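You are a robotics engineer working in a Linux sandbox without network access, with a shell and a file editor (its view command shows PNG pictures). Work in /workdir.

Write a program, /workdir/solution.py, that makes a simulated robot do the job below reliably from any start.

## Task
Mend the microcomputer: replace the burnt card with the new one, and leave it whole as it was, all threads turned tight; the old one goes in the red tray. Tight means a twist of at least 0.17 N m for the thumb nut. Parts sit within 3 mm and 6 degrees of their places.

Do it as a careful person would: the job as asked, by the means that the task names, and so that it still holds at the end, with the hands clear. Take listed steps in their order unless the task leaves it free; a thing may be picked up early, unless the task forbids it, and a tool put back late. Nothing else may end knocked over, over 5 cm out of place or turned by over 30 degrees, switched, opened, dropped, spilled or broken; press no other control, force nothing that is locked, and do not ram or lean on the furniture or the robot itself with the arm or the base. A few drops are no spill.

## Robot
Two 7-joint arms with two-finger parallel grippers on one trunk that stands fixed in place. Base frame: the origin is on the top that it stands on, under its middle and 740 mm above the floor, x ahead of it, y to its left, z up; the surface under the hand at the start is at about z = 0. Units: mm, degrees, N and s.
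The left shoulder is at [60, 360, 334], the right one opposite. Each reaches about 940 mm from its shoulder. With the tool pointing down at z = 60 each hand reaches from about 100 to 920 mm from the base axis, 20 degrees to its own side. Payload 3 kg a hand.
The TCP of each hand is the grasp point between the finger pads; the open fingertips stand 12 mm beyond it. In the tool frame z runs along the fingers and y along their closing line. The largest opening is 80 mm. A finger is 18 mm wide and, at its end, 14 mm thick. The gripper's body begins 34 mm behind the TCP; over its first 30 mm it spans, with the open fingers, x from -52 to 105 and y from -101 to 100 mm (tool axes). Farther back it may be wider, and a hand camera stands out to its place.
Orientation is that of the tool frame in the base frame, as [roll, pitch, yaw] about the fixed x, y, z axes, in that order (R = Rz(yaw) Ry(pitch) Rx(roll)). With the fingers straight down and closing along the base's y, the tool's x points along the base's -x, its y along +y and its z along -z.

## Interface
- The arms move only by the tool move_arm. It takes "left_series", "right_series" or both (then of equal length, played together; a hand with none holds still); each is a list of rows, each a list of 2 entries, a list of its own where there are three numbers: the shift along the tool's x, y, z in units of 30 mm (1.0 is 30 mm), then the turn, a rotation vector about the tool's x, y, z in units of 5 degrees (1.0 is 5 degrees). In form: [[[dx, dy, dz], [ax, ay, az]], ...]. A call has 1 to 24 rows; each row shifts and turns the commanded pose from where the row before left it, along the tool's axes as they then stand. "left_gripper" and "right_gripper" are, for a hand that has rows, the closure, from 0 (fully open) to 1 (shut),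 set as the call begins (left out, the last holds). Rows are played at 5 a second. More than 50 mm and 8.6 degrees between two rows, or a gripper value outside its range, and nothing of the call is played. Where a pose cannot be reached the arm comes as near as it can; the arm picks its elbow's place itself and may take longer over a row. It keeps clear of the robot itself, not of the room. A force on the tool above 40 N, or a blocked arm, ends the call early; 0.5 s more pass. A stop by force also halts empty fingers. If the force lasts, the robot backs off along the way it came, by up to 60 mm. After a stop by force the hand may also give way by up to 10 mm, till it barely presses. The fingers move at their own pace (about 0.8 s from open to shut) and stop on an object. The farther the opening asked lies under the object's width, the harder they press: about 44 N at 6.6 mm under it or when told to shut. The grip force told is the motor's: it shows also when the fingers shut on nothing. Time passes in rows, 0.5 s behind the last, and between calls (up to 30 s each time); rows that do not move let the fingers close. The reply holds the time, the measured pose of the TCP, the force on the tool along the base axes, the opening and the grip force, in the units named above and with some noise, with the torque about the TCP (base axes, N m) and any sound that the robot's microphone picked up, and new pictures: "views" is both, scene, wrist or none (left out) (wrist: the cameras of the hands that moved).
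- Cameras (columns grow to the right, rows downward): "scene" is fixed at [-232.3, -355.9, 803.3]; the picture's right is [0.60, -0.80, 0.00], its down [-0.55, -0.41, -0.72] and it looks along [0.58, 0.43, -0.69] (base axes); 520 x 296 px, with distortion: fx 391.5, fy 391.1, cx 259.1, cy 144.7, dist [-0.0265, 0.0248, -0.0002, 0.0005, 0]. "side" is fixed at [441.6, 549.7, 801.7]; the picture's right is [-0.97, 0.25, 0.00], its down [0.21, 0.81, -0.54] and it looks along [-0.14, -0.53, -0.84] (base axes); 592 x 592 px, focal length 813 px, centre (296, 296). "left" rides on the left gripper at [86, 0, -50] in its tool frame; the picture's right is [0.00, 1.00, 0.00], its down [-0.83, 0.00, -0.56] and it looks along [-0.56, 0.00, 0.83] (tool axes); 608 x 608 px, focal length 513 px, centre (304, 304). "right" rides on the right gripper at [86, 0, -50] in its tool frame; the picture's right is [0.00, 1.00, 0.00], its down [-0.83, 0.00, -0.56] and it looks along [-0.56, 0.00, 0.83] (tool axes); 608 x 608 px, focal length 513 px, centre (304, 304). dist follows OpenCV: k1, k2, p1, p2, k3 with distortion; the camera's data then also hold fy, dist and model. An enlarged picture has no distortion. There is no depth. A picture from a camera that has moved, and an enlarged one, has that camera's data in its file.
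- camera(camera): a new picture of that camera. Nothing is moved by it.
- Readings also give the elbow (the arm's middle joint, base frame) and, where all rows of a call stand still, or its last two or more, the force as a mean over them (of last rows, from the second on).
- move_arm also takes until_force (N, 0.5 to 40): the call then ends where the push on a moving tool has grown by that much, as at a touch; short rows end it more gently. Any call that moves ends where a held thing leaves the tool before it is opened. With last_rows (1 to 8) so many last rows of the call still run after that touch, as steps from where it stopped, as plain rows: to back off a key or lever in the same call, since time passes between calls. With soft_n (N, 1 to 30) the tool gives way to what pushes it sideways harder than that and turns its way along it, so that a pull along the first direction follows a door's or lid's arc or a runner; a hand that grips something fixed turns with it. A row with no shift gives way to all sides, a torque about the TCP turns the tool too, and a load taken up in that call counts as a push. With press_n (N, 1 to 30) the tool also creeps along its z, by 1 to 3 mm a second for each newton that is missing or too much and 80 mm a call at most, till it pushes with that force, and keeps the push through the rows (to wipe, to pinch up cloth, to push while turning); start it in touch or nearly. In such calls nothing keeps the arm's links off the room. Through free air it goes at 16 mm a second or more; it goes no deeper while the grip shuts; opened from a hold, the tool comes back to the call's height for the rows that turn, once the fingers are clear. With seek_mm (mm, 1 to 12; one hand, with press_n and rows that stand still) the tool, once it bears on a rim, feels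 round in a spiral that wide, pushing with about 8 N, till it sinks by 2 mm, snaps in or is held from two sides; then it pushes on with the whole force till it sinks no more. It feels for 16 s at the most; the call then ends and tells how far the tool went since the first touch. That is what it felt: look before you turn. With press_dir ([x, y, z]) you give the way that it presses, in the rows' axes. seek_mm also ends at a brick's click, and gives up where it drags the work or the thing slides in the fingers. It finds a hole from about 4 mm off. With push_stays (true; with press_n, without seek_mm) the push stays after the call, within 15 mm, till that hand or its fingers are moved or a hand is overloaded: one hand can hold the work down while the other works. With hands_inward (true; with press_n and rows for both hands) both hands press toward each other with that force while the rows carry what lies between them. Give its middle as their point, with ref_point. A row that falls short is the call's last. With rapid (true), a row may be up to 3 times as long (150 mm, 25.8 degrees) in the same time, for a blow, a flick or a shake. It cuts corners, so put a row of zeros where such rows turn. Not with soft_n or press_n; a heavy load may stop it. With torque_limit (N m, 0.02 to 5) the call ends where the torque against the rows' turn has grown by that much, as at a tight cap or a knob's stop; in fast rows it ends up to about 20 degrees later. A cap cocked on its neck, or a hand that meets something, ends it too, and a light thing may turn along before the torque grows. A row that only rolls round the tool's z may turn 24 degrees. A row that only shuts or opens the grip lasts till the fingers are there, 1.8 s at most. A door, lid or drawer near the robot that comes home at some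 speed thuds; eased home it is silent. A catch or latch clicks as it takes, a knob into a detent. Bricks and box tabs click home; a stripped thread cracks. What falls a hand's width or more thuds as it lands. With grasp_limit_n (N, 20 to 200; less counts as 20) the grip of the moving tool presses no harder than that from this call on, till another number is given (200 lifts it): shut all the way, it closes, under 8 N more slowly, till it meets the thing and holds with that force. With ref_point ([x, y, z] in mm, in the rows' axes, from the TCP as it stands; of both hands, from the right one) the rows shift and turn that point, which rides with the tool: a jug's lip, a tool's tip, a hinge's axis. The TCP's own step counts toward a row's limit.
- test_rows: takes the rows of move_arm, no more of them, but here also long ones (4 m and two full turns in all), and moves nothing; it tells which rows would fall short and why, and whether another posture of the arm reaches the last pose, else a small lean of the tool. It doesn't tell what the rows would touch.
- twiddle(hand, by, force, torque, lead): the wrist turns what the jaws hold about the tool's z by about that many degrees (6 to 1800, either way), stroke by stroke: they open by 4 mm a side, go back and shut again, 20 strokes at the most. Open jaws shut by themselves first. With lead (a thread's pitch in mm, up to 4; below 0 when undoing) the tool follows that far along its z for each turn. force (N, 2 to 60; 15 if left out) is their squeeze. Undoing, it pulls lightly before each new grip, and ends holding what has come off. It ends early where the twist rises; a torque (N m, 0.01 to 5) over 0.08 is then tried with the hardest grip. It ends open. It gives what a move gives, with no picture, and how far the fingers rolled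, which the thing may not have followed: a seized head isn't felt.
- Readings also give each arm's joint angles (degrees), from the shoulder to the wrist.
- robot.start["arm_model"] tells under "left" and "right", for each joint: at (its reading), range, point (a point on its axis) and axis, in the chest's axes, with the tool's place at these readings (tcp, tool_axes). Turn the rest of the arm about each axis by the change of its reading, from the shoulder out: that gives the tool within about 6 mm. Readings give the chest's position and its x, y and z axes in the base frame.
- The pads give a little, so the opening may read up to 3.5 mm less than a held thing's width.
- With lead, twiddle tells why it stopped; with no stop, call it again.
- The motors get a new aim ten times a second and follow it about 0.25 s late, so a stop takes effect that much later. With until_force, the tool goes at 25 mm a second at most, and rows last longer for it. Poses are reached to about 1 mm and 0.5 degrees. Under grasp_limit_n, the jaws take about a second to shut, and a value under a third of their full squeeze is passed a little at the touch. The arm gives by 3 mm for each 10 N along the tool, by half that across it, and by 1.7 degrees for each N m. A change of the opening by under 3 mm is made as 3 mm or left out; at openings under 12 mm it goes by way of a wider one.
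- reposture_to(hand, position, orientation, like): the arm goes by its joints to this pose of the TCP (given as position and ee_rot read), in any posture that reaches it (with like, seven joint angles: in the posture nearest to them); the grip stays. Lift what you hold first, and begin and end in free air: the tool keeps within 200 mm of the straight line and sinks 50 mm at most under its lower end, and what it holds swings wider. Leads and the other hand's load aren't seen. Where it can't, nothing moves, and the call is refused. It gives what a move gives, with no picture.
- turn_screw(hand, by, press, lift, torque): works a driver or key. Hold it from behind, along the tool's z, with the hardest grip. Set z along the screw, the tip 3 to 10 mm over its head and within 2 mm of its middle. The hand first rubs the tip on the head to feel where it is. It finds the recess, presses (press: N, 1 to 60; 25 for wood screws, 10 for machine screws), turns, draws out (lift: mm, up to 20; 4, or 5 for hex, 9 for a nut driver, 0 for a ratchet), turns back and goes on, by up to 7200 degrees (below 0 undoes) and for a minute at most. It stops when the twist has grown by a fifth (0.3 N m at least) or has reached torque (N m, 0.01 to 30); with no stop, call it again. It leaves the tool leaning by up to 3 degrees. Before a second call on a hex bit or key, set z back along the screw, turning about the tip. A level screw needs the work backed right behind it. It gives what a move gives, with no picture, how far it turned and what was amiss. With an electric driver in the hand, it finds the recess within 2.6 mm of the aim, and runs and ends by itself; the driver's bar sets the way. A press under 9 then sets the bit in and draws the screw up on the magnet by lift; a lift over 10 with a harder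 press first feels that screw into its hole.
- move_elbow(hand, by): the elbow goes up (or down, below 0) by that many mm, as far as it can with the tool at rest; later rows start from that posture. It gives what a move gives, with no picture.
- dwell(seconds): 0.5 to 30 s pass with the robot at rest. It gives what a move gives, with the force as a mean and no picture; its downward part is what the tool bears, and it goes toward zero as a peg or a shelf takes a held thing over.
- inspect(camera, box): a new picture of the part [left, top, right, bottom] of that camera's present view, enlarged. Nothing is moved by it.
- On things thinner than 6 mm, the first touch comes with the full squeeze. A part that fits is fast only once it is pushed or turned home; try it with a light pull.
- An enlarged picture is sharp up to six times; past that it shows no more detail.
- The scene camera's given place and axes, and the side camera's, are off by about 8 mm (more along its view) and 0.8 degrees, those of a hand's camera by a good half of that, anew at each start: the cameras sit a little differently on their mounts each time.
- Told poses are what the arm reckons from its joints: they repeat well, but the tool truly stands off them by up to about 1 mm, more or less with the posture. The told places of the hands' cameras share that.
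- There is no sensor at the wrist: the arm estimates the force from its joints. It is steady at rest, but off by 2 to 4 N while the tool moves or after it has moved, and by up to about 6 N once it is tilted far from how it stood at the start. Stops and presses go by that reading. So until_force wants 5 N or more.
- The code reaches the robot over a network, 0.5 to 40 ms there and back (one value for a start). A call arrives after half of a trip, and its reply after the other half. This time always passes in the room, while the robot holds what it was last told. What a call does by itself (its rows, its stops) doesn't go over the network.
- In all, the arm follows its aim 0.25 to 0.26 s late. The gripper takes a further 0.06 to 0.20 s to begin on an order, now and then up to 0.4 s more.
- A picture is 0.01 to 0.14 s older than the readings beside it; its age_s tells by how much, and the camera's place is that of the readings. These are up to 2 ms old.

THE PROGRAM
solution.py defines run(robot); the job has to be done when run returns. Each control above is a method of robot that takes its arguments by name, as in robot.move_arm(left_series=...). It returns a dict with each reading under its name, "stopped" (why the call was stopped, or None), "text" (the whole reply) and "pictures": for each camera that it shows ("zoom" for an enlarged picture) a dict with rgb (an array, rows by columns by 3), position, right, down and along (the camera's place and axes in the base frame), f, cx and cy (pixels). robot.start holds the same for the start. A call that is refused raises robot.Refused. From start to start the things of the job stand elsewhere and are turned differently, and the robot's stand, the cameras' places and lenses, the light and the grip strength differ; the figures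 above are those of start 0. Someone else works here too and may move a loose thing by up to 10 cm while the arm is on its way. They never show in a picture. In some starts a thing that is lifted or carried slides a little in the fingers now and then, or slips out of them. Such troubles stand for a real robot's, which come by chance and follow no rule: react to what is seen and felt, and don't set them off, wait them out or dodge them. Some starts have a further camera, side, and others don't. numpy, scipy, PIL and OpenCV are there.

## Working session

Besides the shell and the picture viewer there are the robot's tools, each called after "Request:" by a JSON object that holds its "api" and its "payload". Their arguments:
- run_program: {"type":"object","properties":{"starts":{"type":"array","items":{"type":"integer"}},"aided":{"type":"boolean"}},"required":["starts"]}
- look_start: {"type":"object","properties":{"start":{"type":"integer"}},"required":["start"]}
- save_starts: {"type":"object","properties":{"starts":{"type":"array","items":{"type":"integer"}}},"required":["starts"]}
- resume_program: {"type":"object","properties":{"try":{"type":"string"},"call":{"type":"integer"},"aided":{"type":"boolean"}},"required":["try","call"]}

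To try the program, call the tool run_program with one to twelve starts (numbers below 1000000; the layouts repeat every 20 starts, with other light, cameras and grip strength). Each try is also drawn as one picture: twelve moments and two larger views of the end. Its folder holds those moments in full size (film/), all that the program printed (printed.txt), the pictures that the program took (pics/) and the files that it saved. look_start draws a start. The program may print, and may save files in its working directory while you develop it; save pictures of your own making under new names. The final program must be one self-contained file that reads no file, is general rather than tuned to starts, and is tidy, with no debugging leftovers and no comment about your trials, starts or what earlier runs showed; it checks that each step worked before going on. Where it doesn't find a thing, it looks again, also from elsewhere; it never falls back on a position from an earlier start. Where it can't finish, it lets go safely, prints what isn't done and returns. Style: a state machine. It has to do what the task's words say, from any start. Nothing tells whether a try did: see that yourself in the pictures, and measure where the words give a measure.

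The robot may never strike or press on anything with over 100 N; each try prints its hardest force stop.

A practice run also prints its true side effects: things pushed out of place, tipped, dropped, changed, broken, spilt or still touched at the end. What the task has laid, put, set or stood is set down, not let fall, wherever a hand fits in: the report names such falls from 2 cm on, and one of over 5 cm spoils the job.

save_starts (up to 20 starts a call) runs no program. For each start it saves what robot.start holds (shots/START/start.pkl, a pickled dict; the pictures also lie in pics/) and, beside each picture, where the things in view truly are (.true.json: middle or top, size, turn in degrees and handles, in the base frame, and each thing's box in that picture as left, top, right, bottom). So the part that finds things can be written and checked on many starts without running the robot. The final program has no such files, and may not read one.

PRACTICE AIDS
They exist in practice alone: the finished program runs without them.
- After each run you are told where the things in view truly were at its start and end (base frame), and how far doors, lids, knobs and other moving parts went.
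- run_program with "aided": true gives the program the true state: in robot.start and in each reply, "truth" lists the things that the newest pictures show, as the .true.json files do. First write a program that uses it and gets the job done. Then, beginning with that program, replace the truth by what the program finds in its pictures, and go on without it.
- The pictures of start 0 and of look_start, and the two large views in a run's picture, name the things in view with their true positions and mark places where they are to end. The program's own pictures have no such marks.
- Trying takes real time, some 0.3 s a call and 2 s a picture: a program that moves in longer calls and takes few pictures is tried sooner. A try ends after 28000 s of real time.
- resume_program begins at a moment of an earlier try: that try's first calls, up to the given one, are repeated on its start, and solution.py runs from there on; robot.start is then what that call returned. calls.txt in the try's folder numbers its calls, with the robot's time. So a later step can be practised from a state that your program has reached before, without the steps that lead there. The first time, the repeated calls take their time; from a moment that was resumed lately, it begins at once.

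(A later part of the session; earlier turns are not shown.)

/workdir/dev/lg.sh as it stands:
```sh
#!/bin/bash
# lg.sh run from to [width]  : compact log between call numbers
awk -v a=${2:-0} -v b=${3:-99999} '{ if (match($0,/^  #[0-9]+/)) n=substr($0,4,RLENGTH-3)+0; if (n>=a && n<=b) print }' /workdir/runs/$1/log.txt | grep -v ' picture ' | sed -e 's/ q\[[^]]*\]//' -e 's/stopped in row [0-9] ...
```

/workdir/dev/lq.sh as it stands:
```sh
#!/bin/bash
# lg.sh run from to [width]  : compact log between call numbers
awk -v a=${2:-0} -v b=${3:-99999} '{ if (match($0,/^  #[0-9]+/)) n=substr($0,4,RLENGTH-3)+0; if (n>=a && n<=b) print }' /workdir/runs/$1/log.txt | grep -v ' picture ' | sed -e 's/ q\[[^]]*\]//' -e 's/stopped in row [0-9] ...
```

```bash
cd /workdir/dev; cat things.py
```

```text
HALF_TURNS = np.array([pose(), *(pose(R=turn(axis, 180)) for axis in 'xyz')])


def blobs(view, colour, size):
    """The middles of the picture's best patches of a colour and about this size (mm)."""
    span, image = view.span(size), view.colours[colour] * view.clear
    level = cv2.GaussianBlur(cv2.blur(image, (span, span)) - cv2.blur(image, (3 * span, 3 * span)), (0, 0), span / 8)
    found = []
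    while len(found) < 40 and level.max() > 0.12:
        row, column = np.unravel_index(level.argmax(), level.shape)
        found.append((column, row))
        cv2.circle(level, (int(column), int(row)), span, 0, -1)
    return np.array(found, float).reshape(-1, 2)


class Patch:
    """Points of a thing that have a colour. Given a normal, they show only from that side."""
    sharpness = 1

    def __init__(self, colour, points, normal=None, grazing=0.15):
        self.colour, self.points, self.normal, self.grazing = colour, np.array(points, float), normal, grazing

    def shown(self, view, poses):
        """Where the points are at each pose, and how well they face the camera."""
        spots = carry_each(poses, self.points)
        if self.normal is None:
            return spots, 1.0
        sight = view.eye - spots[:, 0]
        facing = np.sum(sight * (poses[:, :3, :3] @ self.normal), 1) / np.linalg.norm(sight, axis=1)
        return spots, ramp(facing, self.grazing, self.grazing + 0.25)[:, None]


class Halo(Patch):
    """A ring that faces the camera and keeps a margin round some points of a thing."""
    RING = arc((0, 0, 0), 1, count=20).points

    def __init__(self, colour, points, margin, sharpness=1):
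        super().__init__(colour, points)
        self.margin, self.sharpness = margin, sharpness

    def shown(self, view, poses):
        spots, ring = carry_each(poses, self.points), self.RING @ view.T[:3, :3].T
        middle = spots.mean(1, keepdims=True)
        return middle + (((spots - middle) @ ring.T).max(1) + self.margin)[..., None] * ring, 1.0


def painted(views, poses, paint):
    """How well the pictures' colours agree with a list of patches at each of several poses, from 0 to 1."""
    total, weight = 0.3 * np.log(0.3), 0.3
    for view in views:
        for patch in paint:
            spots, facing = patch.shown(view, poses)
            uv = view.project(spots)
            seen = view.sees(uv) * facing
            agreement = np.sum(view.sample(view.colours[patch.colour], uv) * seen, 1) / (seen.sum(1) + 1e-6)
            total, weight = total + seen.mean(1) * np.log(agreement ** patch.sharpness + 0.02), weight + seen.mean(1)
    return np.exp(total / weight)


def orientations(leans, yaws, rolls=(0,)):
    return np.array([turn('z', yaw) @ turn('x', lean) @ turn('y', roll) for lean in leans for yaw in yaws for roll in rolls])


class Thing:
    """A part of the job. `T` is its pose, or None while it is lost; `last` is the pose it was last known in.

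    For finding it, a kind of thing gives its `paint` and `solids`, the `centre` and `size` of its first patch,
    the `heights` at which that may be, and the `turns` it may lie in. For holding it, it gives the `handle` point
    and how far beyond the TCP that should be (`depth`); the fingers close along its x axis. It comes free within
    `lift` mm and `pull` N, lies on the bench at the tilts `rests`, and is fitted with the hand's tilt within `leans`.
    It can be drawn along the bench by pressing on one of its `pads`. A flat thing can be pinched by its faces,
    with the fingers at one of the `gapes`; it then hangs free within `drop` mm.
    """
    slack, axes, halo, level, leans, contrast, gapes = (3, 3, 2, 3, 3, 3), [1, 2], [], 3, (-15, 20), 1.0, ()

    def __init__(self, name):
        self.name, self.T, self.last, self.twin = name, None, None, None

    def lose(self, last=None):
        self.T, self.last = None, self.last if last is None else last

    @property
    def middle(self):
        return carry(self.last, self.centre)

    @property
    def bottom(self):
        return carry(self.last, self.cloud)[:, 2].min()

    def guesses(self, views, near=None, heights=None):
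        """Rough poses with their scores, best first: a few at each patch of its colour."""
        colour, found = self.paint[0].colour, []
        seeds = blobs(views[0], colour, self.size)
        if near is not None:
            seeds = seeds[np.linalg.norm(views[0].on_plane(seeds, near[2]) - near, axis=1) < 75][:4]
        core = [Patch(colour, self.centre + self.size * block(*[(-0.3, 0.3)] * 3, 0.3))] + self.halo
        turns = np.array([pose(-R @ self.centre, R) for R in self.turns])
        for uv in seeds[:8]:
            middles = np.array([pose(views[0].on_plane(uv, z) + shift) for z in heights or self.heights
                                for shift in self.size * block((-0.2, 0.2), (-0.2, 0.2), (0, 0), 0.1)])
            middles = middles[np.argsort(-painted(views, middles @ pose(-self.centre), core))[:30]]
            likely = turns[np.argsort(-self.likeness(views, middles[0] @ turns))[:200]]
            poses = (middles[:, None] @ likely).reshape(-1, 4, 4)
            scores = self.likeness(views, poses)
            for _ in range(1 if near is None else 3):
                best = poses[scores.argmax()]
                found.append(self.polish(views, best))
                scores[np.sum(poses[:, :3, self.axes] * best[:3, self.axes], 1).min(1) > 0.9] = 0
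        return sorted(found, key=first, reverse=True)

    def candidates(self, views, near=None):
        """Rough poses from two pictures, best first."""
        guesses = [guess for pair in (views, views[::-1]) if pair for guess in self.guesses(pair, near)]
        return sorted(((score, T) for score, T in guesses if score > 0.35 and not self.is_twin(T)), key=first, reverse=True)

    def shortlist(self, views, near):
        return self.candidates(views, near)[:10]

    def identify(self, views, near):
        """How sure it is, from about 1 on, that the thing lies near a point, and its pose there."""
        def judged(score, T, reaches):
            merit, T = self.refit(views, T, reaches)
            sure = merit * self.possible(T[None])[0] + score / 2 + 0.04 * self.kept_turn(T)
            return sure * (not self.is_twin(T)), T, score

        fits = sorted((judged(*guess, (18, 10, 6, 3, 2)) for guess in self.shortlist(views, near)), key=first)
        jolts = nudge(np.random.default_rng(0).normal(size=(8, 6)) * self.slack * (0.4, 0.4, 0.4, 1.5, 1.5, 1.5))
        fits += [judged(score, T @ jolt, (8, 5, 3, 2)) for _, T, score in fits[-4:] for jolt in jolts]
        return max(fits, key=first, default=(0, None))[:2]

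    def likeness(self, views, poses):
        return painted(views, poses, self.paint) * self.possible(poses)

    def possible(self, poses):
        """1 for each pose that it can have, down to 0 for one that takes it through something."""
        return ramp((poses[:, 2, :3] @ self.cloud.T).min(1) + poses[:, 2, 3], -16, -5)

    def polish(self, views, T):
        """The score and the pose near T that the colours bear out best."""
        trials = np.random.default_rng(0).normal(size=(150, 6)) * self.slack * (1, 1, 1, 3, 3, 3)
        about = pose(self.centre)
        for scale in (1.0, 0.7, 0.5, 0.3):
            scores = self.likeness(views, T @ about @ nudge(scale * trials) @ inv(about))
            T = T @ about @ nudge(scale * trials[np.argsort(-scores)[:8]].mean(0)) @ inv(about)
        return self.likeness(views, T[None])[0], T

    def model_at(self, T):
        return Model(self.solids)

    def refit(self, views, T, reaches=(12, 6, 3, 2)):
        """A better pose near T, and how well edges and colours bear it out, from 0 to 1."""
        T, share = fit(views, self.model_at(T), T, self.slack, reaches)
        len(views) > 1 or note('    refit', self.name, show(T), 'share %.2f' % share, self.paint and painted(views, T[None], self.paint).round(2))  #dev
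        return share / self.contrast * min(1, painted(views, T[None], self.paint)[0] / 0.6 if self.paint else 1), T

    def measure(self, view):
        return self.refit([view], self.T)

    def is_twin(self, T):
        """True if a pose is that of the other thing of its kind."""
        if self.twin is None or self.twin.last is None:
            return False
        return np.linalg.norm(carry(T - self.twin.last, [self.handle, self.cloud.mean(0)]), axis=1).min() < 0.6 * self.width

    def kept_turn(self, T):
        """1 if a pose is turned like the last one, down to -1 for the opposite."""
        return np.sum(T[:3, self.axes] * self.last[:3, self.axes], 0).min()

    def fit_in_hand(self, view, tool, hold):
        """Seeks it round its supposed place between the fingers. Returns the share of edges found and the hold."""
        about = pose(carry(hold, self.handle))
        slides = np.insert(block((-9, 9), (-6, 15), (-48, 48), 3), [1, 2, 3], 0, axis=1)
        slides = slides[np.argsort(np.linalg.norm(slides * (1, 1, 1, 1, 0.5, 1), axis=1))]
        starts = tool @ about @ nudge(slides) @ inv(about) @ hold
        best = (0.0, starts[0])
        for T in self.likely_starts(view, starts):
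            T, share = fit([view], self.model_in_hand, T, (1, 3, 3, 5, 1.5, 1.5), (12, 6, 3, 2))
            note('    in hand', show(inv(tool) @ T), 'share %.2f' % share)  #dev
            best = max(best, (share - self.doubt(view, T), T), key=first)
            if best[0] > self.sure:
                break
        return best[0], inv(tool) @ best[1]

    def doubt(self, view, T):
        """How much the colours speak against a pose in the hand."""
        return 0

    def likely_starts(self, view, starts):
        """Most often it has kept its place or sunk straight down."""
        return [*(raised(starts[0], -depth) for depth in range(0, 24, 3)), *starts[1:24]]

    def laid_flat(self, T):
        return T

    def grip(self, T, R):
        """The tool pose with the orientation R that takes it at the pose T."""
        return self.off_floor(T, pose(carry(T, self.handle), R) @ pose((0, 0, -self.depth)))

    def off_floor(self, T, tool):
        """Raises a tool pose till the fingertips are clear of what the thing lies on."""
        floor = max(carry(T, self.cloud)[:, 2].min(), 0)
        return raised(tool, max(0, floor + 1.2 - carry(tool, finger_cloud(self.opening))[:, 2].min()))

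    def is_pinched(self, hold):
        return False

    def squared(self, hold):
        """A hold as the closed fingers make it: centred, and with its x axis on their line."""
        if abs(hold[1, 2]) > 0.6 or self.is_pinched(hold):
            return hold
        x, z = np.array([0, np.copysign(1, hold[1, 0]), 0]), hold[:3, 2] * (1, 0, 1)
        z = z / np.linalg.norm(z)
        return pose(carry(hold, self.handle) * (1, 0, 1), np.column_stack([x, np.cross(z, x), z])) @ pose(-self.handle)


class Tray(Thing):
    FLOOR = 4.0
    rim = np.vstack([block((x, x), (-57, 57), (26, 26)) for x in (-57, 57)]
                    + [block((-57, 57), (y, y), (26, 26)) for y in (-57, 57)])
    cloud = np.vstack([rim, block((-50, 50), (-50, 50), (0, 0), 25)])
    solids = [box((-57.5, 57.5), (-57.5, 57.5), (0, 26), 2)]
    paint = [Patch('red', block((-53, 53), (-53, 53), (24, 24), 13)), Patch('not red', rim * (1.13, 1.13, 1))]
    centre, size, heights, turns = np.array([0, 0, 24]), 90, [24], orientations([0], range(-45, 45, 5))
    slack, contrast = (4, 4, 0, 0, 0, 3), 0.65


class Card(Thing):
    """Its frame lies in the middle of the tab's top, with the chips toward -y. It is held by the tab's ends."""
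    cloud = np.vstack([block((-35, 35), (0, 0), (-70, -12)), block((-18, 18), (-4.5, 4.5), (-16, 0), 18)])
    solids = [box((-18, 18), (-4.5, 4.5), (-16, 0), 1), box((-35, 35), (-0.8, 0.8), (-62, -12)),
              box((-17.5, 27.5), (-0.8, 0.8), (-70, -61))]
    body = np.vstack([block((-35, 35), (0, 0), (-62, -12), 2), block((-17, 27), (0, 0), (-70, -64), 2),
                      block((-18, 18), (-4.5, 4.5), (-16, 0), 3)])
    tab = Model([box((-18, 18), (-4.5, 4.5), (-8, 8), 1)])
    chips = np.array([(x, 0, z) for x in (-21, -7, 7, 21) for z in (-30, -35, -49)], float)
    board = np.vstack([block((x, x), (0, 0), (-57, -15), 7) for x in (-32, 32)] + [chips])
    paint = [Patch('yellow', block((-16, 16), (-2.5, 2.5), (-14, -2), 5)), Patch('board', board),
             Patch('not green', chips - (0, 3, 0), (0, -1, 0)), Patch('green', chips, (0, 1, 0)),
             Halo('not yellow', block((-17, 17), (-4, 4), (-15, -1), 40), 2.5, sharpness=4)]
    foot = [Patch('yellow', block((-15, 25), (0, 0), (-68.5, -64), 1.5)), Patch('green', block((-33, 33), (0, 0), (-60.5, -60.5), 2))]
    centre, size, heights = np.array([0, 0, -8]), 14, range(4, 150, 3)
    turns = np.vstack([orientations((0, 15, -15, 88, -88), range(0, 360, 10)),
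                       orientations((0, 15, -15), range(0, 360, 15), (-70, -45, -30, -15, 15, 30, 45, 70)),
                       orientations((0, 20, -20), range(0, 360, 20), range(95, 266, 24)),
                       orientations((30, -30, 50, -50, 70, -70), range(0, 360, 20), range(-90, 91, 30))])
    handle, depth, width, opening, squeeze, lift, pull = np.array([0, 0, -8]), 10.4, 35.5, 50, 60, 45, 9
    rests, leans, model_in_hand, sure, gapes, drop = (90, -90), (-17, 28), Model(solids), 0.84, (13, 20), 90
    pads = np.array([(0, 0, -8), (0, 0, -35), (-18, 0, -35), (18, 0, -35), (0, 0, -52)])

    def __init__(self, name, cage):
        super().__init__(name)
        self.cage, self.handled = cage, False

    def possible(self, poses):
        return super().possible(poses) * ramp(self.cage.clash(carry_each(poses, self.cloud)), 0.25, 0.02)

    def shortlist(self, views, near):
        """In the cage the board hardly stands out, so the tab is also fitted alone, and then tried every way round."""
        found, about, tabs = super().shortlist(views, near), pose(self.handle), []
        for (_, T), roll in product(found, (0, 30, -30)):
            T, share = fit(views, self.tab, T @ about @ pose(R=turn('x', roll)), (4, 4, 4, 25, 20, 20), (14, 8, 5, 3, 2))
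            tabs.append((-share * painted(views, (T @ inv(about))[None], self.paint[:1] + self.paint[4:])[0], T))
        poses = [T @ half_turn @ inv(about) for _, T in sorted(tabs, key=first)[:4] for half_turn in HALF_TURNS]
        return found + [(self.likeness(views, T[None])[0], T) for T in poses]

    def model_at(self, T):
        """Standing, it is in its stand or in the cage, and only its top shows."""
        return self.top if tilt_of(T) < 25 else Model(self.solids)

    def top(self, eye):
        edges = Model(self.solids)(eye)
        return edges.where(edges.points[:, 2] > -27)

    def kept_turn(self, T):
        """A card that fell from the hand and still stands will hardly have turned its back."""
        kept = super().kept_turn(T) * self.handled
        return 5 * kept if kept < 0 and max(tilt_of(T), tilt_of(self.last)) < 30 else kept

    def fit_in_hand(self, view, tool, hold):
        """In the hand, it shows plainly which side has the chips."""
        self.handled = True
        holds = np.array([hold, hold @ pose(R=turn('z', 180))])
        supposed, turned = painted([view], tool @ holds, self.paint)
        return super().fit_in_hand(view, tool, holds[int(turned > max(1.8 * supposed, 0.6))])

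    def laid_flat(self, T):
        """The pose it would have if it fell over where it leans."""
        down = np.copysign(1, T[2, 1]) * UP
        x = np.cross(down, T[:3, 2])
        x /= np.linalg.norm(x) + 1e-9
        middle = carry(T, (0, 0, -35)) * (1, 1, 0) + 4 * UP
        return pose(middle, np.column_stack([x, down, np.cross(x, down)])) @ pose((0, 0, 35))

    def likely_starts(self, view, starts):
        return [starts[0], *starts[np.argsort(-painted([view], starts, self.paint + self.foot))[:8]], *starts[1:12]]

    def doubt(self, view, T):
        """The rows of chips have edges like the board's foot; the gold contacts tell them apart."""
        foot, whole = (painted([view], T[None], paint)[0] for paint in (self.foot, self.paint))
        return 0.12 * ramp(foot, 0.55, 0.2) + 0.2 * ramp(whole, 0.7, 0.4)

    def is_pinched(self, hold):
        return abs(hold[1, 1]) > 0.6

    def pinches(self, T, opening):
        """Tool poses for taking a card that stands on edge by its faces, anywhere along its top."""
        found, yaw = [], yaw_of(T[:, 1:]) + 90
        for half, tilt in product((0, 180), (0, -18, 18)):
            tool = hand_pose(*carry(T, (0, 0, -35)), yaw + half, tilt)
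            x, y, z = carry(inv(tool) @ T, self.body).T
            for along, depth in product(range(-42, 43, 6), (6, 10, 15)):
                under = np.abs(x - along) < 9
                tip = z[under].min(initial=np.inf) + depth
                between = y[under & (z < tip)]
                if len(between) > 20 and np.ptp(between) < opening - 7 and tip - z.min() < 40:
                    found.append(tool @ pose((along, (between.min() + between.max()) / 2, tip - FINGERTIP)))
        return found if abs(T[2, 1]) < 0.75 else []

    def weakness(self, hold):
        """A cost for a pinch that has little of the card in it."""
        return 500 / np.sum(np.all(np.abs(carry(hold, self.body)) < (9, 20, FINGERTIP), 1))

    def hanging(self, hold):
        """The hold that comes of a pinch, the tool pose over the origin in which it is let go, and the room it falls in."""
        return hold, hand_pose(0, 0, 40), block((-50, 50), (-60, 60), (0, 0))

    def grips(self, T):
        """The fingers may lean any way about the tab's length or stand to one side, and end just short of the board."""
        found = []
        for side, yaw, lean in product((0, 3.5, -3.5, 7, -7), (90, -90), range(-120, 121, 5)):
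            tool = self.grip(T @ pose((0, side, 0)), (T @ hand_pose(0, 0, 0, yaw, lean))[:3, :3])
            finger = carry(inv(T) @ tool, block((-9, 9), (0, 0), (-8, FINGERTIP), 1))
            level = finger[np.abs(finger[:, 1]) < 2, 2]
            if len(level) > 20 and tilt_of(tool) > 123 and side * T[2, 1] > -2:
                found.append(self.off_floor(T, pose(T[:3, 2] * (-10.9 - level.min())) @ tool))
        return found


class BurntCard(Card):
    paint = [Patch('yellow', block((-16, -4), (-2.5, 2.5), (-14, -2), 4)), *Card.paint[1:3], Card.paint[4],
             Patch('not yellow', block((5, 9), (-2, 2), (-10, -4), 3))]
    centre, size, leans = np.array([-10, 0, -8]), 11, (-180, 180)


class Nut(Thing):
    """Its frame lies in the middle of its top. `side` tells its stud; `height` is how far above its seat it is on it."""
    LENGTH = 17.0
    cloud = np.vstack([arc((0, 0, z), radius, count=16).points for radius, z in ((12, 0), (12, -10), (6.5, -LENGTH))])
    solids = [round_body(((11.7, 0), (12.6, -0.9), (12.6, -9.4), (11.7, -10.3))), round_body(((6.5, -9.5), (6.5, -LENGTH)))]
    hole = arc((0, 0, 0), 3.5, count=20, hole=True)
    halo = [Halo('not dark', [(0, 0, -5)], 19)]
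    paint = [Patch('dark', np.vstack([arc((0, 0, z), 10.5, count=12).points for z in (-1.5, -8.5)])), *halo,
             Patch('dark', arc((0, 0, 0), 5, count=6).points, (0, 0, 1)),
             Patch('yellow', arc((0, 0, -15.5), 4, count=8).points, (0, 0, -1), -0.3)]
    centre, size, heights = np.array([0, 0, -5]), 18, range(5, 141, 3)
    turns = np.vstack([orientations((0, 180), [0]), orientations((25, 49, 70, 90, 120, 150), range(0, 360, 15))])
    slack, axes, level = (3, 3, 2, 4, 4, 0), [2], 12
    handle, depth, width, opening, squeeze, lift, pull = centre, 6.0, 23.5, 36, 30, 10, 6
    rests, model_in_hand, sure = (0,), Model(solids, [hole]), 0.88
    pads = np.vstack([centre, arc(centre, 9, count=4).points])

    def __init__(self, name, side):
        super().__init__(name)
        self.side, self.height = side, 0.0

    def lose(self, last=None):
        super().lose(last)
        self.height = None

    def likeness(self, views, poses):
        """Its colours tell little of its tilt; in doubt, it is upright."""
        return super().likeness(views, poses) * (0.95 + 0.05 * ramp(poses[:, 2, 2], 0.9, 1))

    def model_at(self, T):
        return Model(self.solids if tilt_of(T) > 25 else self.solids[:1], [self.hole])

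    def grips(self, T):
        """Any way round, with the middle or the edge of the pads; for a nut that lies, also squarely across its axis."""
        yaws, tilts = list(range(0, 360, 15)), [0, -12, -22, 25, 40, 50]
        if 10 < tilt_of(T) < 170:
            yaws += [np.degrees(np.arctan2(T[1, 2], T[0, 2])) + half for half in (0, 180)]
            tilts += [min(tilt_of(T), 50)]
        return [self.off_floor(T, self.grip(T, hand_pose(0, 0, 0, yaw, tilt)[:3, :3]) @ pose((aside, 0, 0)))
                for yaw, tilt, aside in product(yaws, tilts, (0, 6))]


class Lid(Thing):
    """Its frame lies in the middle of its top face, y through the holes. It is held across its handle."""
    cloud = np.vstack([block((-45, 45), (-82, 82), (-2, -2)), block((-7, 7), (-20, 20), (23, 23))])
    solids = [box((-45, 45), (-82, 82), (-2, 0))]
    paint, centre, heights = None, np.zeros(3), (2, 12, LID_TOP, LID_TOP + 9)
    handle, depth, width, opening, squeeze, lift, pull = np.array([0, 0, 10]), 5.0, 13.5, 34, 40, 16, 9
    rests, model_in_hand, sure, gapes, drop = (0,), staticmethod(lid_model), 0.93, (22, 36), 160
    pads = np.array([(0, 0, 20), (-28, 0, 0), (28, 0, 0), (0, -48, 0), (0, 48, 0), *product((-25, 25), (-66, 66), [0])])
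    faces = [Patch('dark', block((-4, 4), (-15, 15), (15, 15), 4), UP), Patch('not dark', block((-8, 8), (-15, 15), (0, 0), 4), -UP)]
    BITE, LAYING = 13.0, 32.0

    def guesses(self, views, near=None, heights=None):
        """Level poses at the given heights; without them, poses of any tilt."""
        middle, half = (views[0].on_plane(views[0].centre, 50), 200) if near is None else (near, 70)
        yaws = np.arange(-90, 90, 3) + (0 if self.last is None else yaw_of(self.last))
        if heights is not None:
            return spot_lid(views[0], middle, half, heights, yaws)
        found = spot_lid(views[0], middle, half, self.heights, yaws) + spot_tilted_lid(views[0])
        return [(score, self.right_way(views, T)) for score, T in found]

    def right_way(self, views, T):
        """Puts the handle on the face that shows one. Of the two turns that look alike, the one nearer to its last counts."""
        poses = T @ HALF_TURNS
        return poses[np.argmax(painted(views, poses, self.faces) * self.possible(poses) + poses[:, :3, 1] @ self.last[:3, 1] / 100)]

    def measure(self, view):
        """The vent slots repeat, so the whole pattern is sought too."""
        starts = [self.T] + [T for _, T in self.guesses([view], self.T[:3, 3], [self.T[2, 3]])]
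        return max((self.refit([view], T) for T in starts), key=first)

    def model_at(self, T):
        return lid_model

    def grips(self, T):
        return [self.grip(T, (T @ hand_pose(0, 0, 0, yaw))[:3, :3]) for yaw in (90, -90)]

    def pinches(self, T, opening):
        """Tool poses for taking a lid that is steep or upside down by an edge, which may lie slanted between the fingers."""
        found = []
        for (yaw, half, length), along, slant, side in product(
                ((0, 45, 60), (180, 45, 60), (90, 82, 30), (-90, 82, 30)), np.linspace(-1, 1, 7), range(-60, 61, 4), (90, -90)):
            across = self.BITE * np.tan(np.radians(slant))
            tool = (T @ upright(0, 0, -1, yaw) @ pose((half, along * length, 0), turn('y', slant - 90))
                    @ upright(-across / 2, 0, self.BITE - FINGERTIP, side))
            if 1.2 * abs(across) < opening - 8 and tilt_of(tool) > 140:
                found.append(tool)
        return found if tilt_of(T) > 25 else []

    def weakness(self, hold):
        """A cost for a pinch that is off to one side of its middle."""
        return np.hypot(*hold[:2, 3]) / 3

    def hanging(self, hold):
        """It swings into line with the fingers, and is let go aslant, so that it falls with its handle up."""
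        up = np.sign(hold[1, 2])
        edge = pose((0, 0, FINGERTIP - self.BITE))
        hold = edge @ pose(R=turn('x', -np.degrees(np.arctan(hold[2, 2] / hold[1, 2])))) @ inv(edge) @ hold
        hold[1, 3] = up
        tool = hand_pose(0, 0, 0) @ pose(R=turn('x', -up * self.LAYING))
        tool = raised(tool, 4 - carry(tool, np.vstack([HAND_BODY, carry(hold, self.cloud)]))[:, 2].min())
        points = carry(tool @ hold, self.cloud)
        return hold, tool, points - np.outer(points[:, 2], 0.6 * tool[:3, 2])


class Cage(Lid):
    """It has the frame of its closed lid. While it is open, it is seen by the tops of the cards in it."""
    SLOTS, TAB_TOP = (42, 14, -14, -42), -4.4
    cloud = np.vstack([block((-54, 54), (-82, 82), (-LID_TOP, -LID_TOP)), block((-54, 54), (-82, 82), (-75, -75)),
                       block((-44, 44), (-78, 78), (-3, -3)), [(0, STUD_Y, 12), (0, -STUD_Y, 12)]])
    tabs = [Patch('red', block((-16, 16), (40, 44), (-18, -6), 5)), Patch('blue', block((-16, 16), (-16, -12), (-18, -6), 5))]
    centre, size, closed, filled = np.array([0, 42, -12]), 14, True, SLOTS

    @property
    def slack(self):
        return (3, 3, 1, 0.4, 0.4, 2) if self.closed else (3, 3, 0, 0, 0, 2)

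    @property
    def turns(self):
        return orientations([0], yaw_of(self.last) + np.arange(-60, 61, 4))

    @property
    def paint(self):
        return None if self.closed else self.tabs

    @property
    def pillars(self):
        """Its floor, end walls, studs, rails, guides and cards."""
        found = [(0, 0, 54, 82, -85)]
        for s in (-1, 1):
            found += [(0, s * STUD_Y, 43, 7, -3), (0, s * STUD_Y, 3, 3, 12), (s * 40, 0, 2, 65, -35)]
            found += [(s * 36.5, y, 3.5, 5, -25) for y in self.SLOTS]
        return found + [(0, y, *size) for y in self.filled for size in ((18, 4.5, self.TAB_TOP), (35, 1, self.TAB_TOP - 12))]

    def clash(self, points):
        """For each set of points, the share that is cut off from the rest by the cage's sides or its cards."""
        x, y, z = np.moveaxis(carry(inv(self.last), points), -1, 0)
        bays = np.where((np.abs(x) < 42) & (np.abs(y) < STUD_Y), np.searchsorted(sorted(self.filled), y), -1)
        shares = np.array([np.mean((bays == bay) & (z < -20), -1) for bay in range(-1, 5)])
        return shares.sum(0) - shares.max(0)

    def slot(self, y):
        """The pose of a card that is home in a slot."""
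        return self.T @ pose((0, y, self.TAB_TOP))

    def model_at(self, T):
        return lid_model if self.closed else self.card_tops

    def refit(self, *arguments):
        merit, T = super().refit(*arguments)
        return merit, upright(*T[:2, 3], LID_TOP, yaw_of(T))

    def card_tops(self, eye):
        tops = [Solid(solid.corners + (0, y, self.TAB_TOP)) for y in self.filled for solid in Card.solids[:2]]
        edges = Model(tops, screens=[box((-43, 43), (y - 7, y + 7), (-80, -3)) for y in (-STUD_Y, STUD_Y)])(eye)
        return edges.where(edges.points[:, 2] > -24)

    def guesses(self, views, near=None, heights=None):
        if self.closed:
            return Lid.guesses(self, views, near, [LID_TOP])
        return Thing.guesses(self, views, near, [LID_TOP + self.centre[2]])
```

```bash
cd /workdir/dev; cat h_cards.py; grep -n -E "TROUBLE|STATE|SABOT|sabot|drag |pinch " ../runs/038_start3/log.txt | cut -c1-200 | head -60
```

```text
def hook(job):
    rng = np.random.default_rng(int(abs(job.robot.start['left_position'][0] * 10) + job.robot.start['pictures']['left']['rgb'].sum() % 9973) if 'pictures' in job.robot.start else 1)
    left = {'new card': 2, 'burnt card': 1}
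    LIMIT[0] = 800
    plain = Arm.play
    import sys
    def play(self, rows, opening=None, **options):
        f = sys._getframe(1); names = []
        while f: names.append(f.f_code.co_name); f = f.f_back
        names = [n for n in names if n not in ('play', 'follow', 'go_along', 'go')]
        if self.load and left.get(self.load.name) and len(rows) > 2 and names[0] == 'travel' and names[1] in ('insert', 'scrap'):
            T, near = self.T, []
            for k, (s, r) in enumerate(rows):
                T = T @ pose(30 * np.array(s), Rot.from_rotvec(5 * np.array(r), degrees=True).as_matrix())
                p = carry(inv(job.cage.last) @ T @ self.hold, (0, 0, -35))
                if abs(p[0]) < 85 and abs(p[1]) < 125: near.append(k + 1)
            if near:
                left[self.load.name] -= 1
                k = int(rng.choice(near))
                stopped = plain(self, rows[:k], opening, **options)
                if stopped: return stopped
                note('SABOTAGE', self.load.name, show(self.T @ self.hold), 'in cage', show(inv(job.cage.last) @ self.T @ self.hold))
                plain(self, [STILL], self.width + 6)
                plain(self, [STILL], 0)
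        return plain(self, rows, opening, **options)
    Arm.play = play
3:STATE survey the bench call 0
44:STATE undo the right nut call 26
112:STATE put the right nut aside call 74
125:STATE put the right nut aside call 82
127:STATE undo the left nut call 82
214:STATE put the left nut aside call 145
228:STATE put the left nut aside call 154
230:STATE put the lid aside call 154
270:STATE put the lid aside call 176
272:STATE pull the burnt card call 176
309:STATE lay the burnt card in the tray call 190
313:SABOTAGE burnt card [222.69 -39.75 209.68 | -10.99 -0.13 -0.55] in cage [-8.26 -30.18 104.68 | -10.99 -0.13 -0.91]
316:TROUBLE lay the burnt card in the tray the burnt card slipped out of the fingers
317:STATE lay the burnt card in the tray call 194
442:TROUBLE lay the burnt card in the tray the right hand did not get where it was sent
445:STATE lay the burnt card in the tray call 298
546:TROUBLE lay the burnt card in the tray the right hand did not get where it was sent
549:STATE lay the burnt card in the tray call 381
650:TROUBLE lay the burnt card in the tray the burnt card cannot be found
651:STATE lay the burnt card in the tray call 461
762:TROUBLE lay the burnt card in the tray the burnt card cannot be found
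763:STATE lay the burnt card in the tray call 550
884:TROUBLE lay the burnt card in the tray the burnt card cannot be found
885:STATE lay the burnt card in the tray call 649
991:TROUBLE lay the burnt card in the tray the burnt card cannot be found
992:STATE lay the burnt card in the tray call 734
1068:TROUBLE lay the burnt card in the tray the right hand did not get where it was sent
1071:STATE lay the burnt card in the tray call 798
```

```bash
cd /workdir/dev; ./lq.sh 038_start3 188 215 170; echo; grep -E "TROUBLE|STATE|SABOT|drag |pinch |grip " ../runs/038_start17/log.txt | cut -c1-160 | sed -n 12,90p
```

```text
#188 t337.5 L shut<grasp<grasp_in_slot p[231.0 -0.3 103.4] y-89.5 F[-2.0, -2.2, -1.3] T0.12 w35.1 
#189 t341.6 L feel<lift<pull p[231.5 -0.3 149.0] y-89.6 F[-0.1, -0.5, -1.7] T-0.21 w35.1 heard: pop
hold [3.41 0.05 4.69 | 155.01 0.14 90.02] lean 25.0 share 0.89
TRUE burnt card [231.5   4.6 111.2] err [ 0.5  0.6 -0.8] yaw 0.3/-90.0 tilt 0.2/0
STATE lay the burnt card in the tray call 190
lay [194.96 -197.86 54.78 | 180 25 87.67]
#191 t343.0 L go<rise<travel p[231.1 0.2 199.4] y-89.5 F[0.7, -1.5, -2.1] T-0.15 w35.1 
#192 t343.9 L travel<scrap p[222.6 -44.2 213.4] y-90.5 F[1.6, -0.8, -1.0] T-0.03 w35.1 
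SABOTAGE burnt card [222.69 -39.75 209.68 | -10.99 -0.13 -0.55] in cage [-8.26 -30.18 104.68 | -10.99 -0.13 -0.91]
#193 t344.9 L travel<scrap p[222.4 -44.3 213.4] y-90.5 F[1.4, -0.8, -0.6] T-0.01 w41.1 heard: thud
#194 t346.0 L travel<scrap p[222.4 -44.3 213.4] y-90.5 F[1.3, -0.8, -0.5] T-0.01 w0.0 
TROUBLE lay the burnt card in the tray the burnt card slipped out of the fingers
STATE lay the burnt card in the tray call 194
#195 t347.2 L travel<views_of<locate p[213.7 -37.7 267.1] y-100.1 F[1.0, -2.7, -1.7] T-0.06 w79.8 
#197 t349.8 L travel<views_of<locate p[216.6 -41.3 267.2] y-180.0 F[-0.1, 0.5, -0.6] T0.0 w79.8 
examine burnt card [212.49 -41.28 117.  ] 0.74 [195.62 -73.62 65.61 | -2.79 -71.72 -0.85]
#199 t359.7 L travel<views_of<places_to_examine p[218.5 -78.2 295.4] y-79.5 F[1.3, -0.4, -2.0] T-0.11 w79.8 
#201 t363.7 L travel<views_of<places_to_examine p[274.6 -63.7 289.8] y-200.8 F[-1.2, -1.7, -0.5] T-0.05 w79.8 
#203 t369.2 L travel<views_of<locate p[262.7 -50.7 233.2] y-119.2 F[0.1, -2.9, 0.2] T0.01 w79.8 
#205 t371.9 L travel<views_of<locate p[263.4 -54.4 232.3] y-200.6 F[0.4, -0.5, 0.3] T-0.09 w79.8 
examine burnt card [260.12 -53.67  82.71] 0.76 [267.17 -24.27 77.07 | 160.93 65.07 117.94]
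#207 t380.2 L travel<views_of<locate p[206.2 44.7 200.1] y-119.7 F[0.6, -2.5, -0.8] T-0.21 w79.8 
#209 t383.2 L travel<views_of<locate p[207.6 39.7 198.3] y-220.1 F[0.4, -0.4, -0.3] T-0.08 w79.8 
examine burnt card [205.31  41.96  49.36] 0.76 [267.17 -24.27 77.07 | 160.93 65.07 117.94]
#211 t392.9 L travel<views_of<places_to_examine p[371.6 109.6 290.2] y-99.9 F[-1.2, -0.5, -1.0] T-0.11 w79.8 
#213 t395.7 L travel<views_of<places_to_examine p[426.6 43.2 290.3] y-180.1 F[-0.4, -0.7, 0.0] T-0.12 w79.8 
#215 t399.1 L travel<views_of<places_to_examine p[274.7 105.9 289.0] y-199.8 F[0.5, -1.3, -0.2] T-0.07 w79.8 

    grip left 0.3 tight 0 [229.42 39.63 120.00 | 180.00 0.00 90.27]
STATE put the lid aside call 179
    grip left 1.0 tight 0 [484.46 484.13 17.40 | -180.00 0.00 89.87]
STATE pull the burnt card call 179
STATE lay the burnt card in the tray call 195
SABOTAGE burnt card [255.64 -4.87 210.42 | -15.09 -0.14 -8.22] in cage [25.49 -44.24 105.42 | -15.09 -0.14 -8.74]
TROUBLE lay the burnt card in the tray the burnt card slipped out of the fingers
STATE lay the burnt card in the tray call 199
    grip left 115.7 tight 115 [222.21 40.29 74.01 | 174.24 -7.48 92.70]
TROUBLE lay the burnt card in the tray the burnt card is not where it was
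STATE lay the burnt card in the tray call 216
    grip left 104.6 tight 96 [222.17 50.70 75.69 | 175.85 2.55 115.16]
TROUBLE lay the burnt card in the tray the burnt card is not where it was
STATE lay the burnt card in the tray call 245
    pinch left 69.6 worst 999 20 [206.67 59.85 102.55 | 180.00 0.00 22.66]
TROUBLE lay the burnt card in the tray the burnt card cannot be lifted by its faces
STATE lay the burnt card in the tray call 294
    pinch left 9.4 worst 999 13 [210.67 59.56 117.26 | 180.00 0.00 26.91]
    drag left 6.9 [380.21 61.16 69.41 | 180.00 0.00 40.00] [376.94 36.37 69.41 | 180.00 0.00 40.00]
  #355 t730.8 L go<travel<drag p[379.8 60.9 114.0] y-140.2 F[-0.9, 0.2, 0.8] T0.11 w12.2 q[46, 6, -3, 149, 0, 23, -97] stops so far: 1, the hardest at 40 N
    drag left 12.2 [347.76 42.44 21.85 | 180.00 0.00 -0.00] [346.75 -8.60 21.85 | 180.00 0.00 20.00]
  #365 t752.2 L go<travel<drag p[347.9 41.9 67.5] y-179.8 F[0.9, -0.4, 1.8] T0.05 w12.3 q[51, 13, -3, 150, 3, 16, -134] stops so far: 1, the hardest at 40 N
    grip left 21.3 tight 3 [341.78 -4.37 15.74 | -179.50 3.52 -36.58]
STATE lay the burnt card in the tray call 390
STATE put the new card in its slot call 396
    grip right 1.7 tight 0 [312.59 207.34 77.60 | 180.00 -5.00 -125.75]
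SABOTAGE new card [260.45 110.64 211.82 | 0.11 -0.13 -12.84] in cage [31.33 71.23 106.82 | 0.11 -0.13 -13.35]
TROUBLE put the new card in its slot the new card slipped out of the fingers
STATE put the new card in its slot call 419
    drag left 20.1 [339.30 -15.94 21.71 | 180.00 0.00 -0.00] [370.34 93.65 21.71 | 180.00 0.00 45.00]
  #435 t905.0 L swing<use<drag p[439.8 359.5 399.6] y-0.1 F[0.5, 1.0, 1.3] T0.06 w79.6 q[0, -32, 0, 140, 0, 72, 0] stops so far: 1, the hardest at 40 N
  #436 t907.5 L swing<use<drag p[229.3 39.2 359.9] y-89.7 F[-0.2, 0.0, 1.5] T0.04 w79.6 q[60, -34, 1, 147, 0, 67, -28] stops so far: 1, the hardest at 40 N
  #438 t911.8 L go<travel<drag p[340.6 -16.0 67.0] y-179.8 F[-0.3, 0.3, 2.0] T0.03 w12.2 q[64, 18, -9, 142, 8, 18, -132] stops so far: 1, the hardest at 40 N
    grip right 107.2 tight 3 [374.69 90.03 16.03 | -179.80 -10.17 -38.19]
TROUBLE put the new card in its slot the right hand did not get where it was sent
STATE put the new card in its slot call 477
    grip right 92.6 tight 0 [293.88 338.61 16.88 | -179.87 20.32 -44.85]
TROUBLE put the new card in its slot the new card slipped out of the fingers
STATE put the new card in its slot call 497
    grip right 91.9 tight 0 [292.51 337.69 17.26 | -179.76 20.32 -46.88]
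    grip right 98.3 tight 3 [306.14 356.37 16.96 | 179.96 22.00 -61.63]
    grip right 96.5 tight 0 [307.92 355.93 17.08 | -179.85 22.22 -60.00]
    grip right 96.9 tight 3 [309.88 353.41 16.89 | -179.86 20.40 -59.53]
    grip right 92.8 tight 0 [308.74 354.68 16.83 | 179.97 20.37 -59.92]
    grip right 96.3 tight 3 [309.27 353.78 16.83 | -179.95 20.37 -60.06]
TROUBLE put the new card in its slot the new card cannot be got into a good grip
STATE put the new card in its slot call 644
    grip right 95.8 tight 0 [306.65 355.96 16.99 | -179.92 22.08 -60.69]
TROUBLE put the new card in its slot the new card slipped out of the fingers
STATE put the new card in its slot call 664
    grip right 95.4 tight 3 [307.25 351.49 16.83 | 179.96 20.41 -60.84]
    grip right 95.7 tight 3 [309.23 354.01 16.89 | -179.90 20.33 -60.40]
    grip right 94.1 tight 0 [307.89 355.56 16.88 | -179.89 20.45 -60.21]
    grip right 96.5 tight 0 [306.45 359.98 16.99 | 179.99 22.23 -60.08]
    grip right 96.1 tight 0 [307.73 356.61 16.97 | -179.96 22.25 -59.59]
    grip right 96.0 tight 0 [306.49 358.35 16.99 | -179.93 22.14 -60.91]
```

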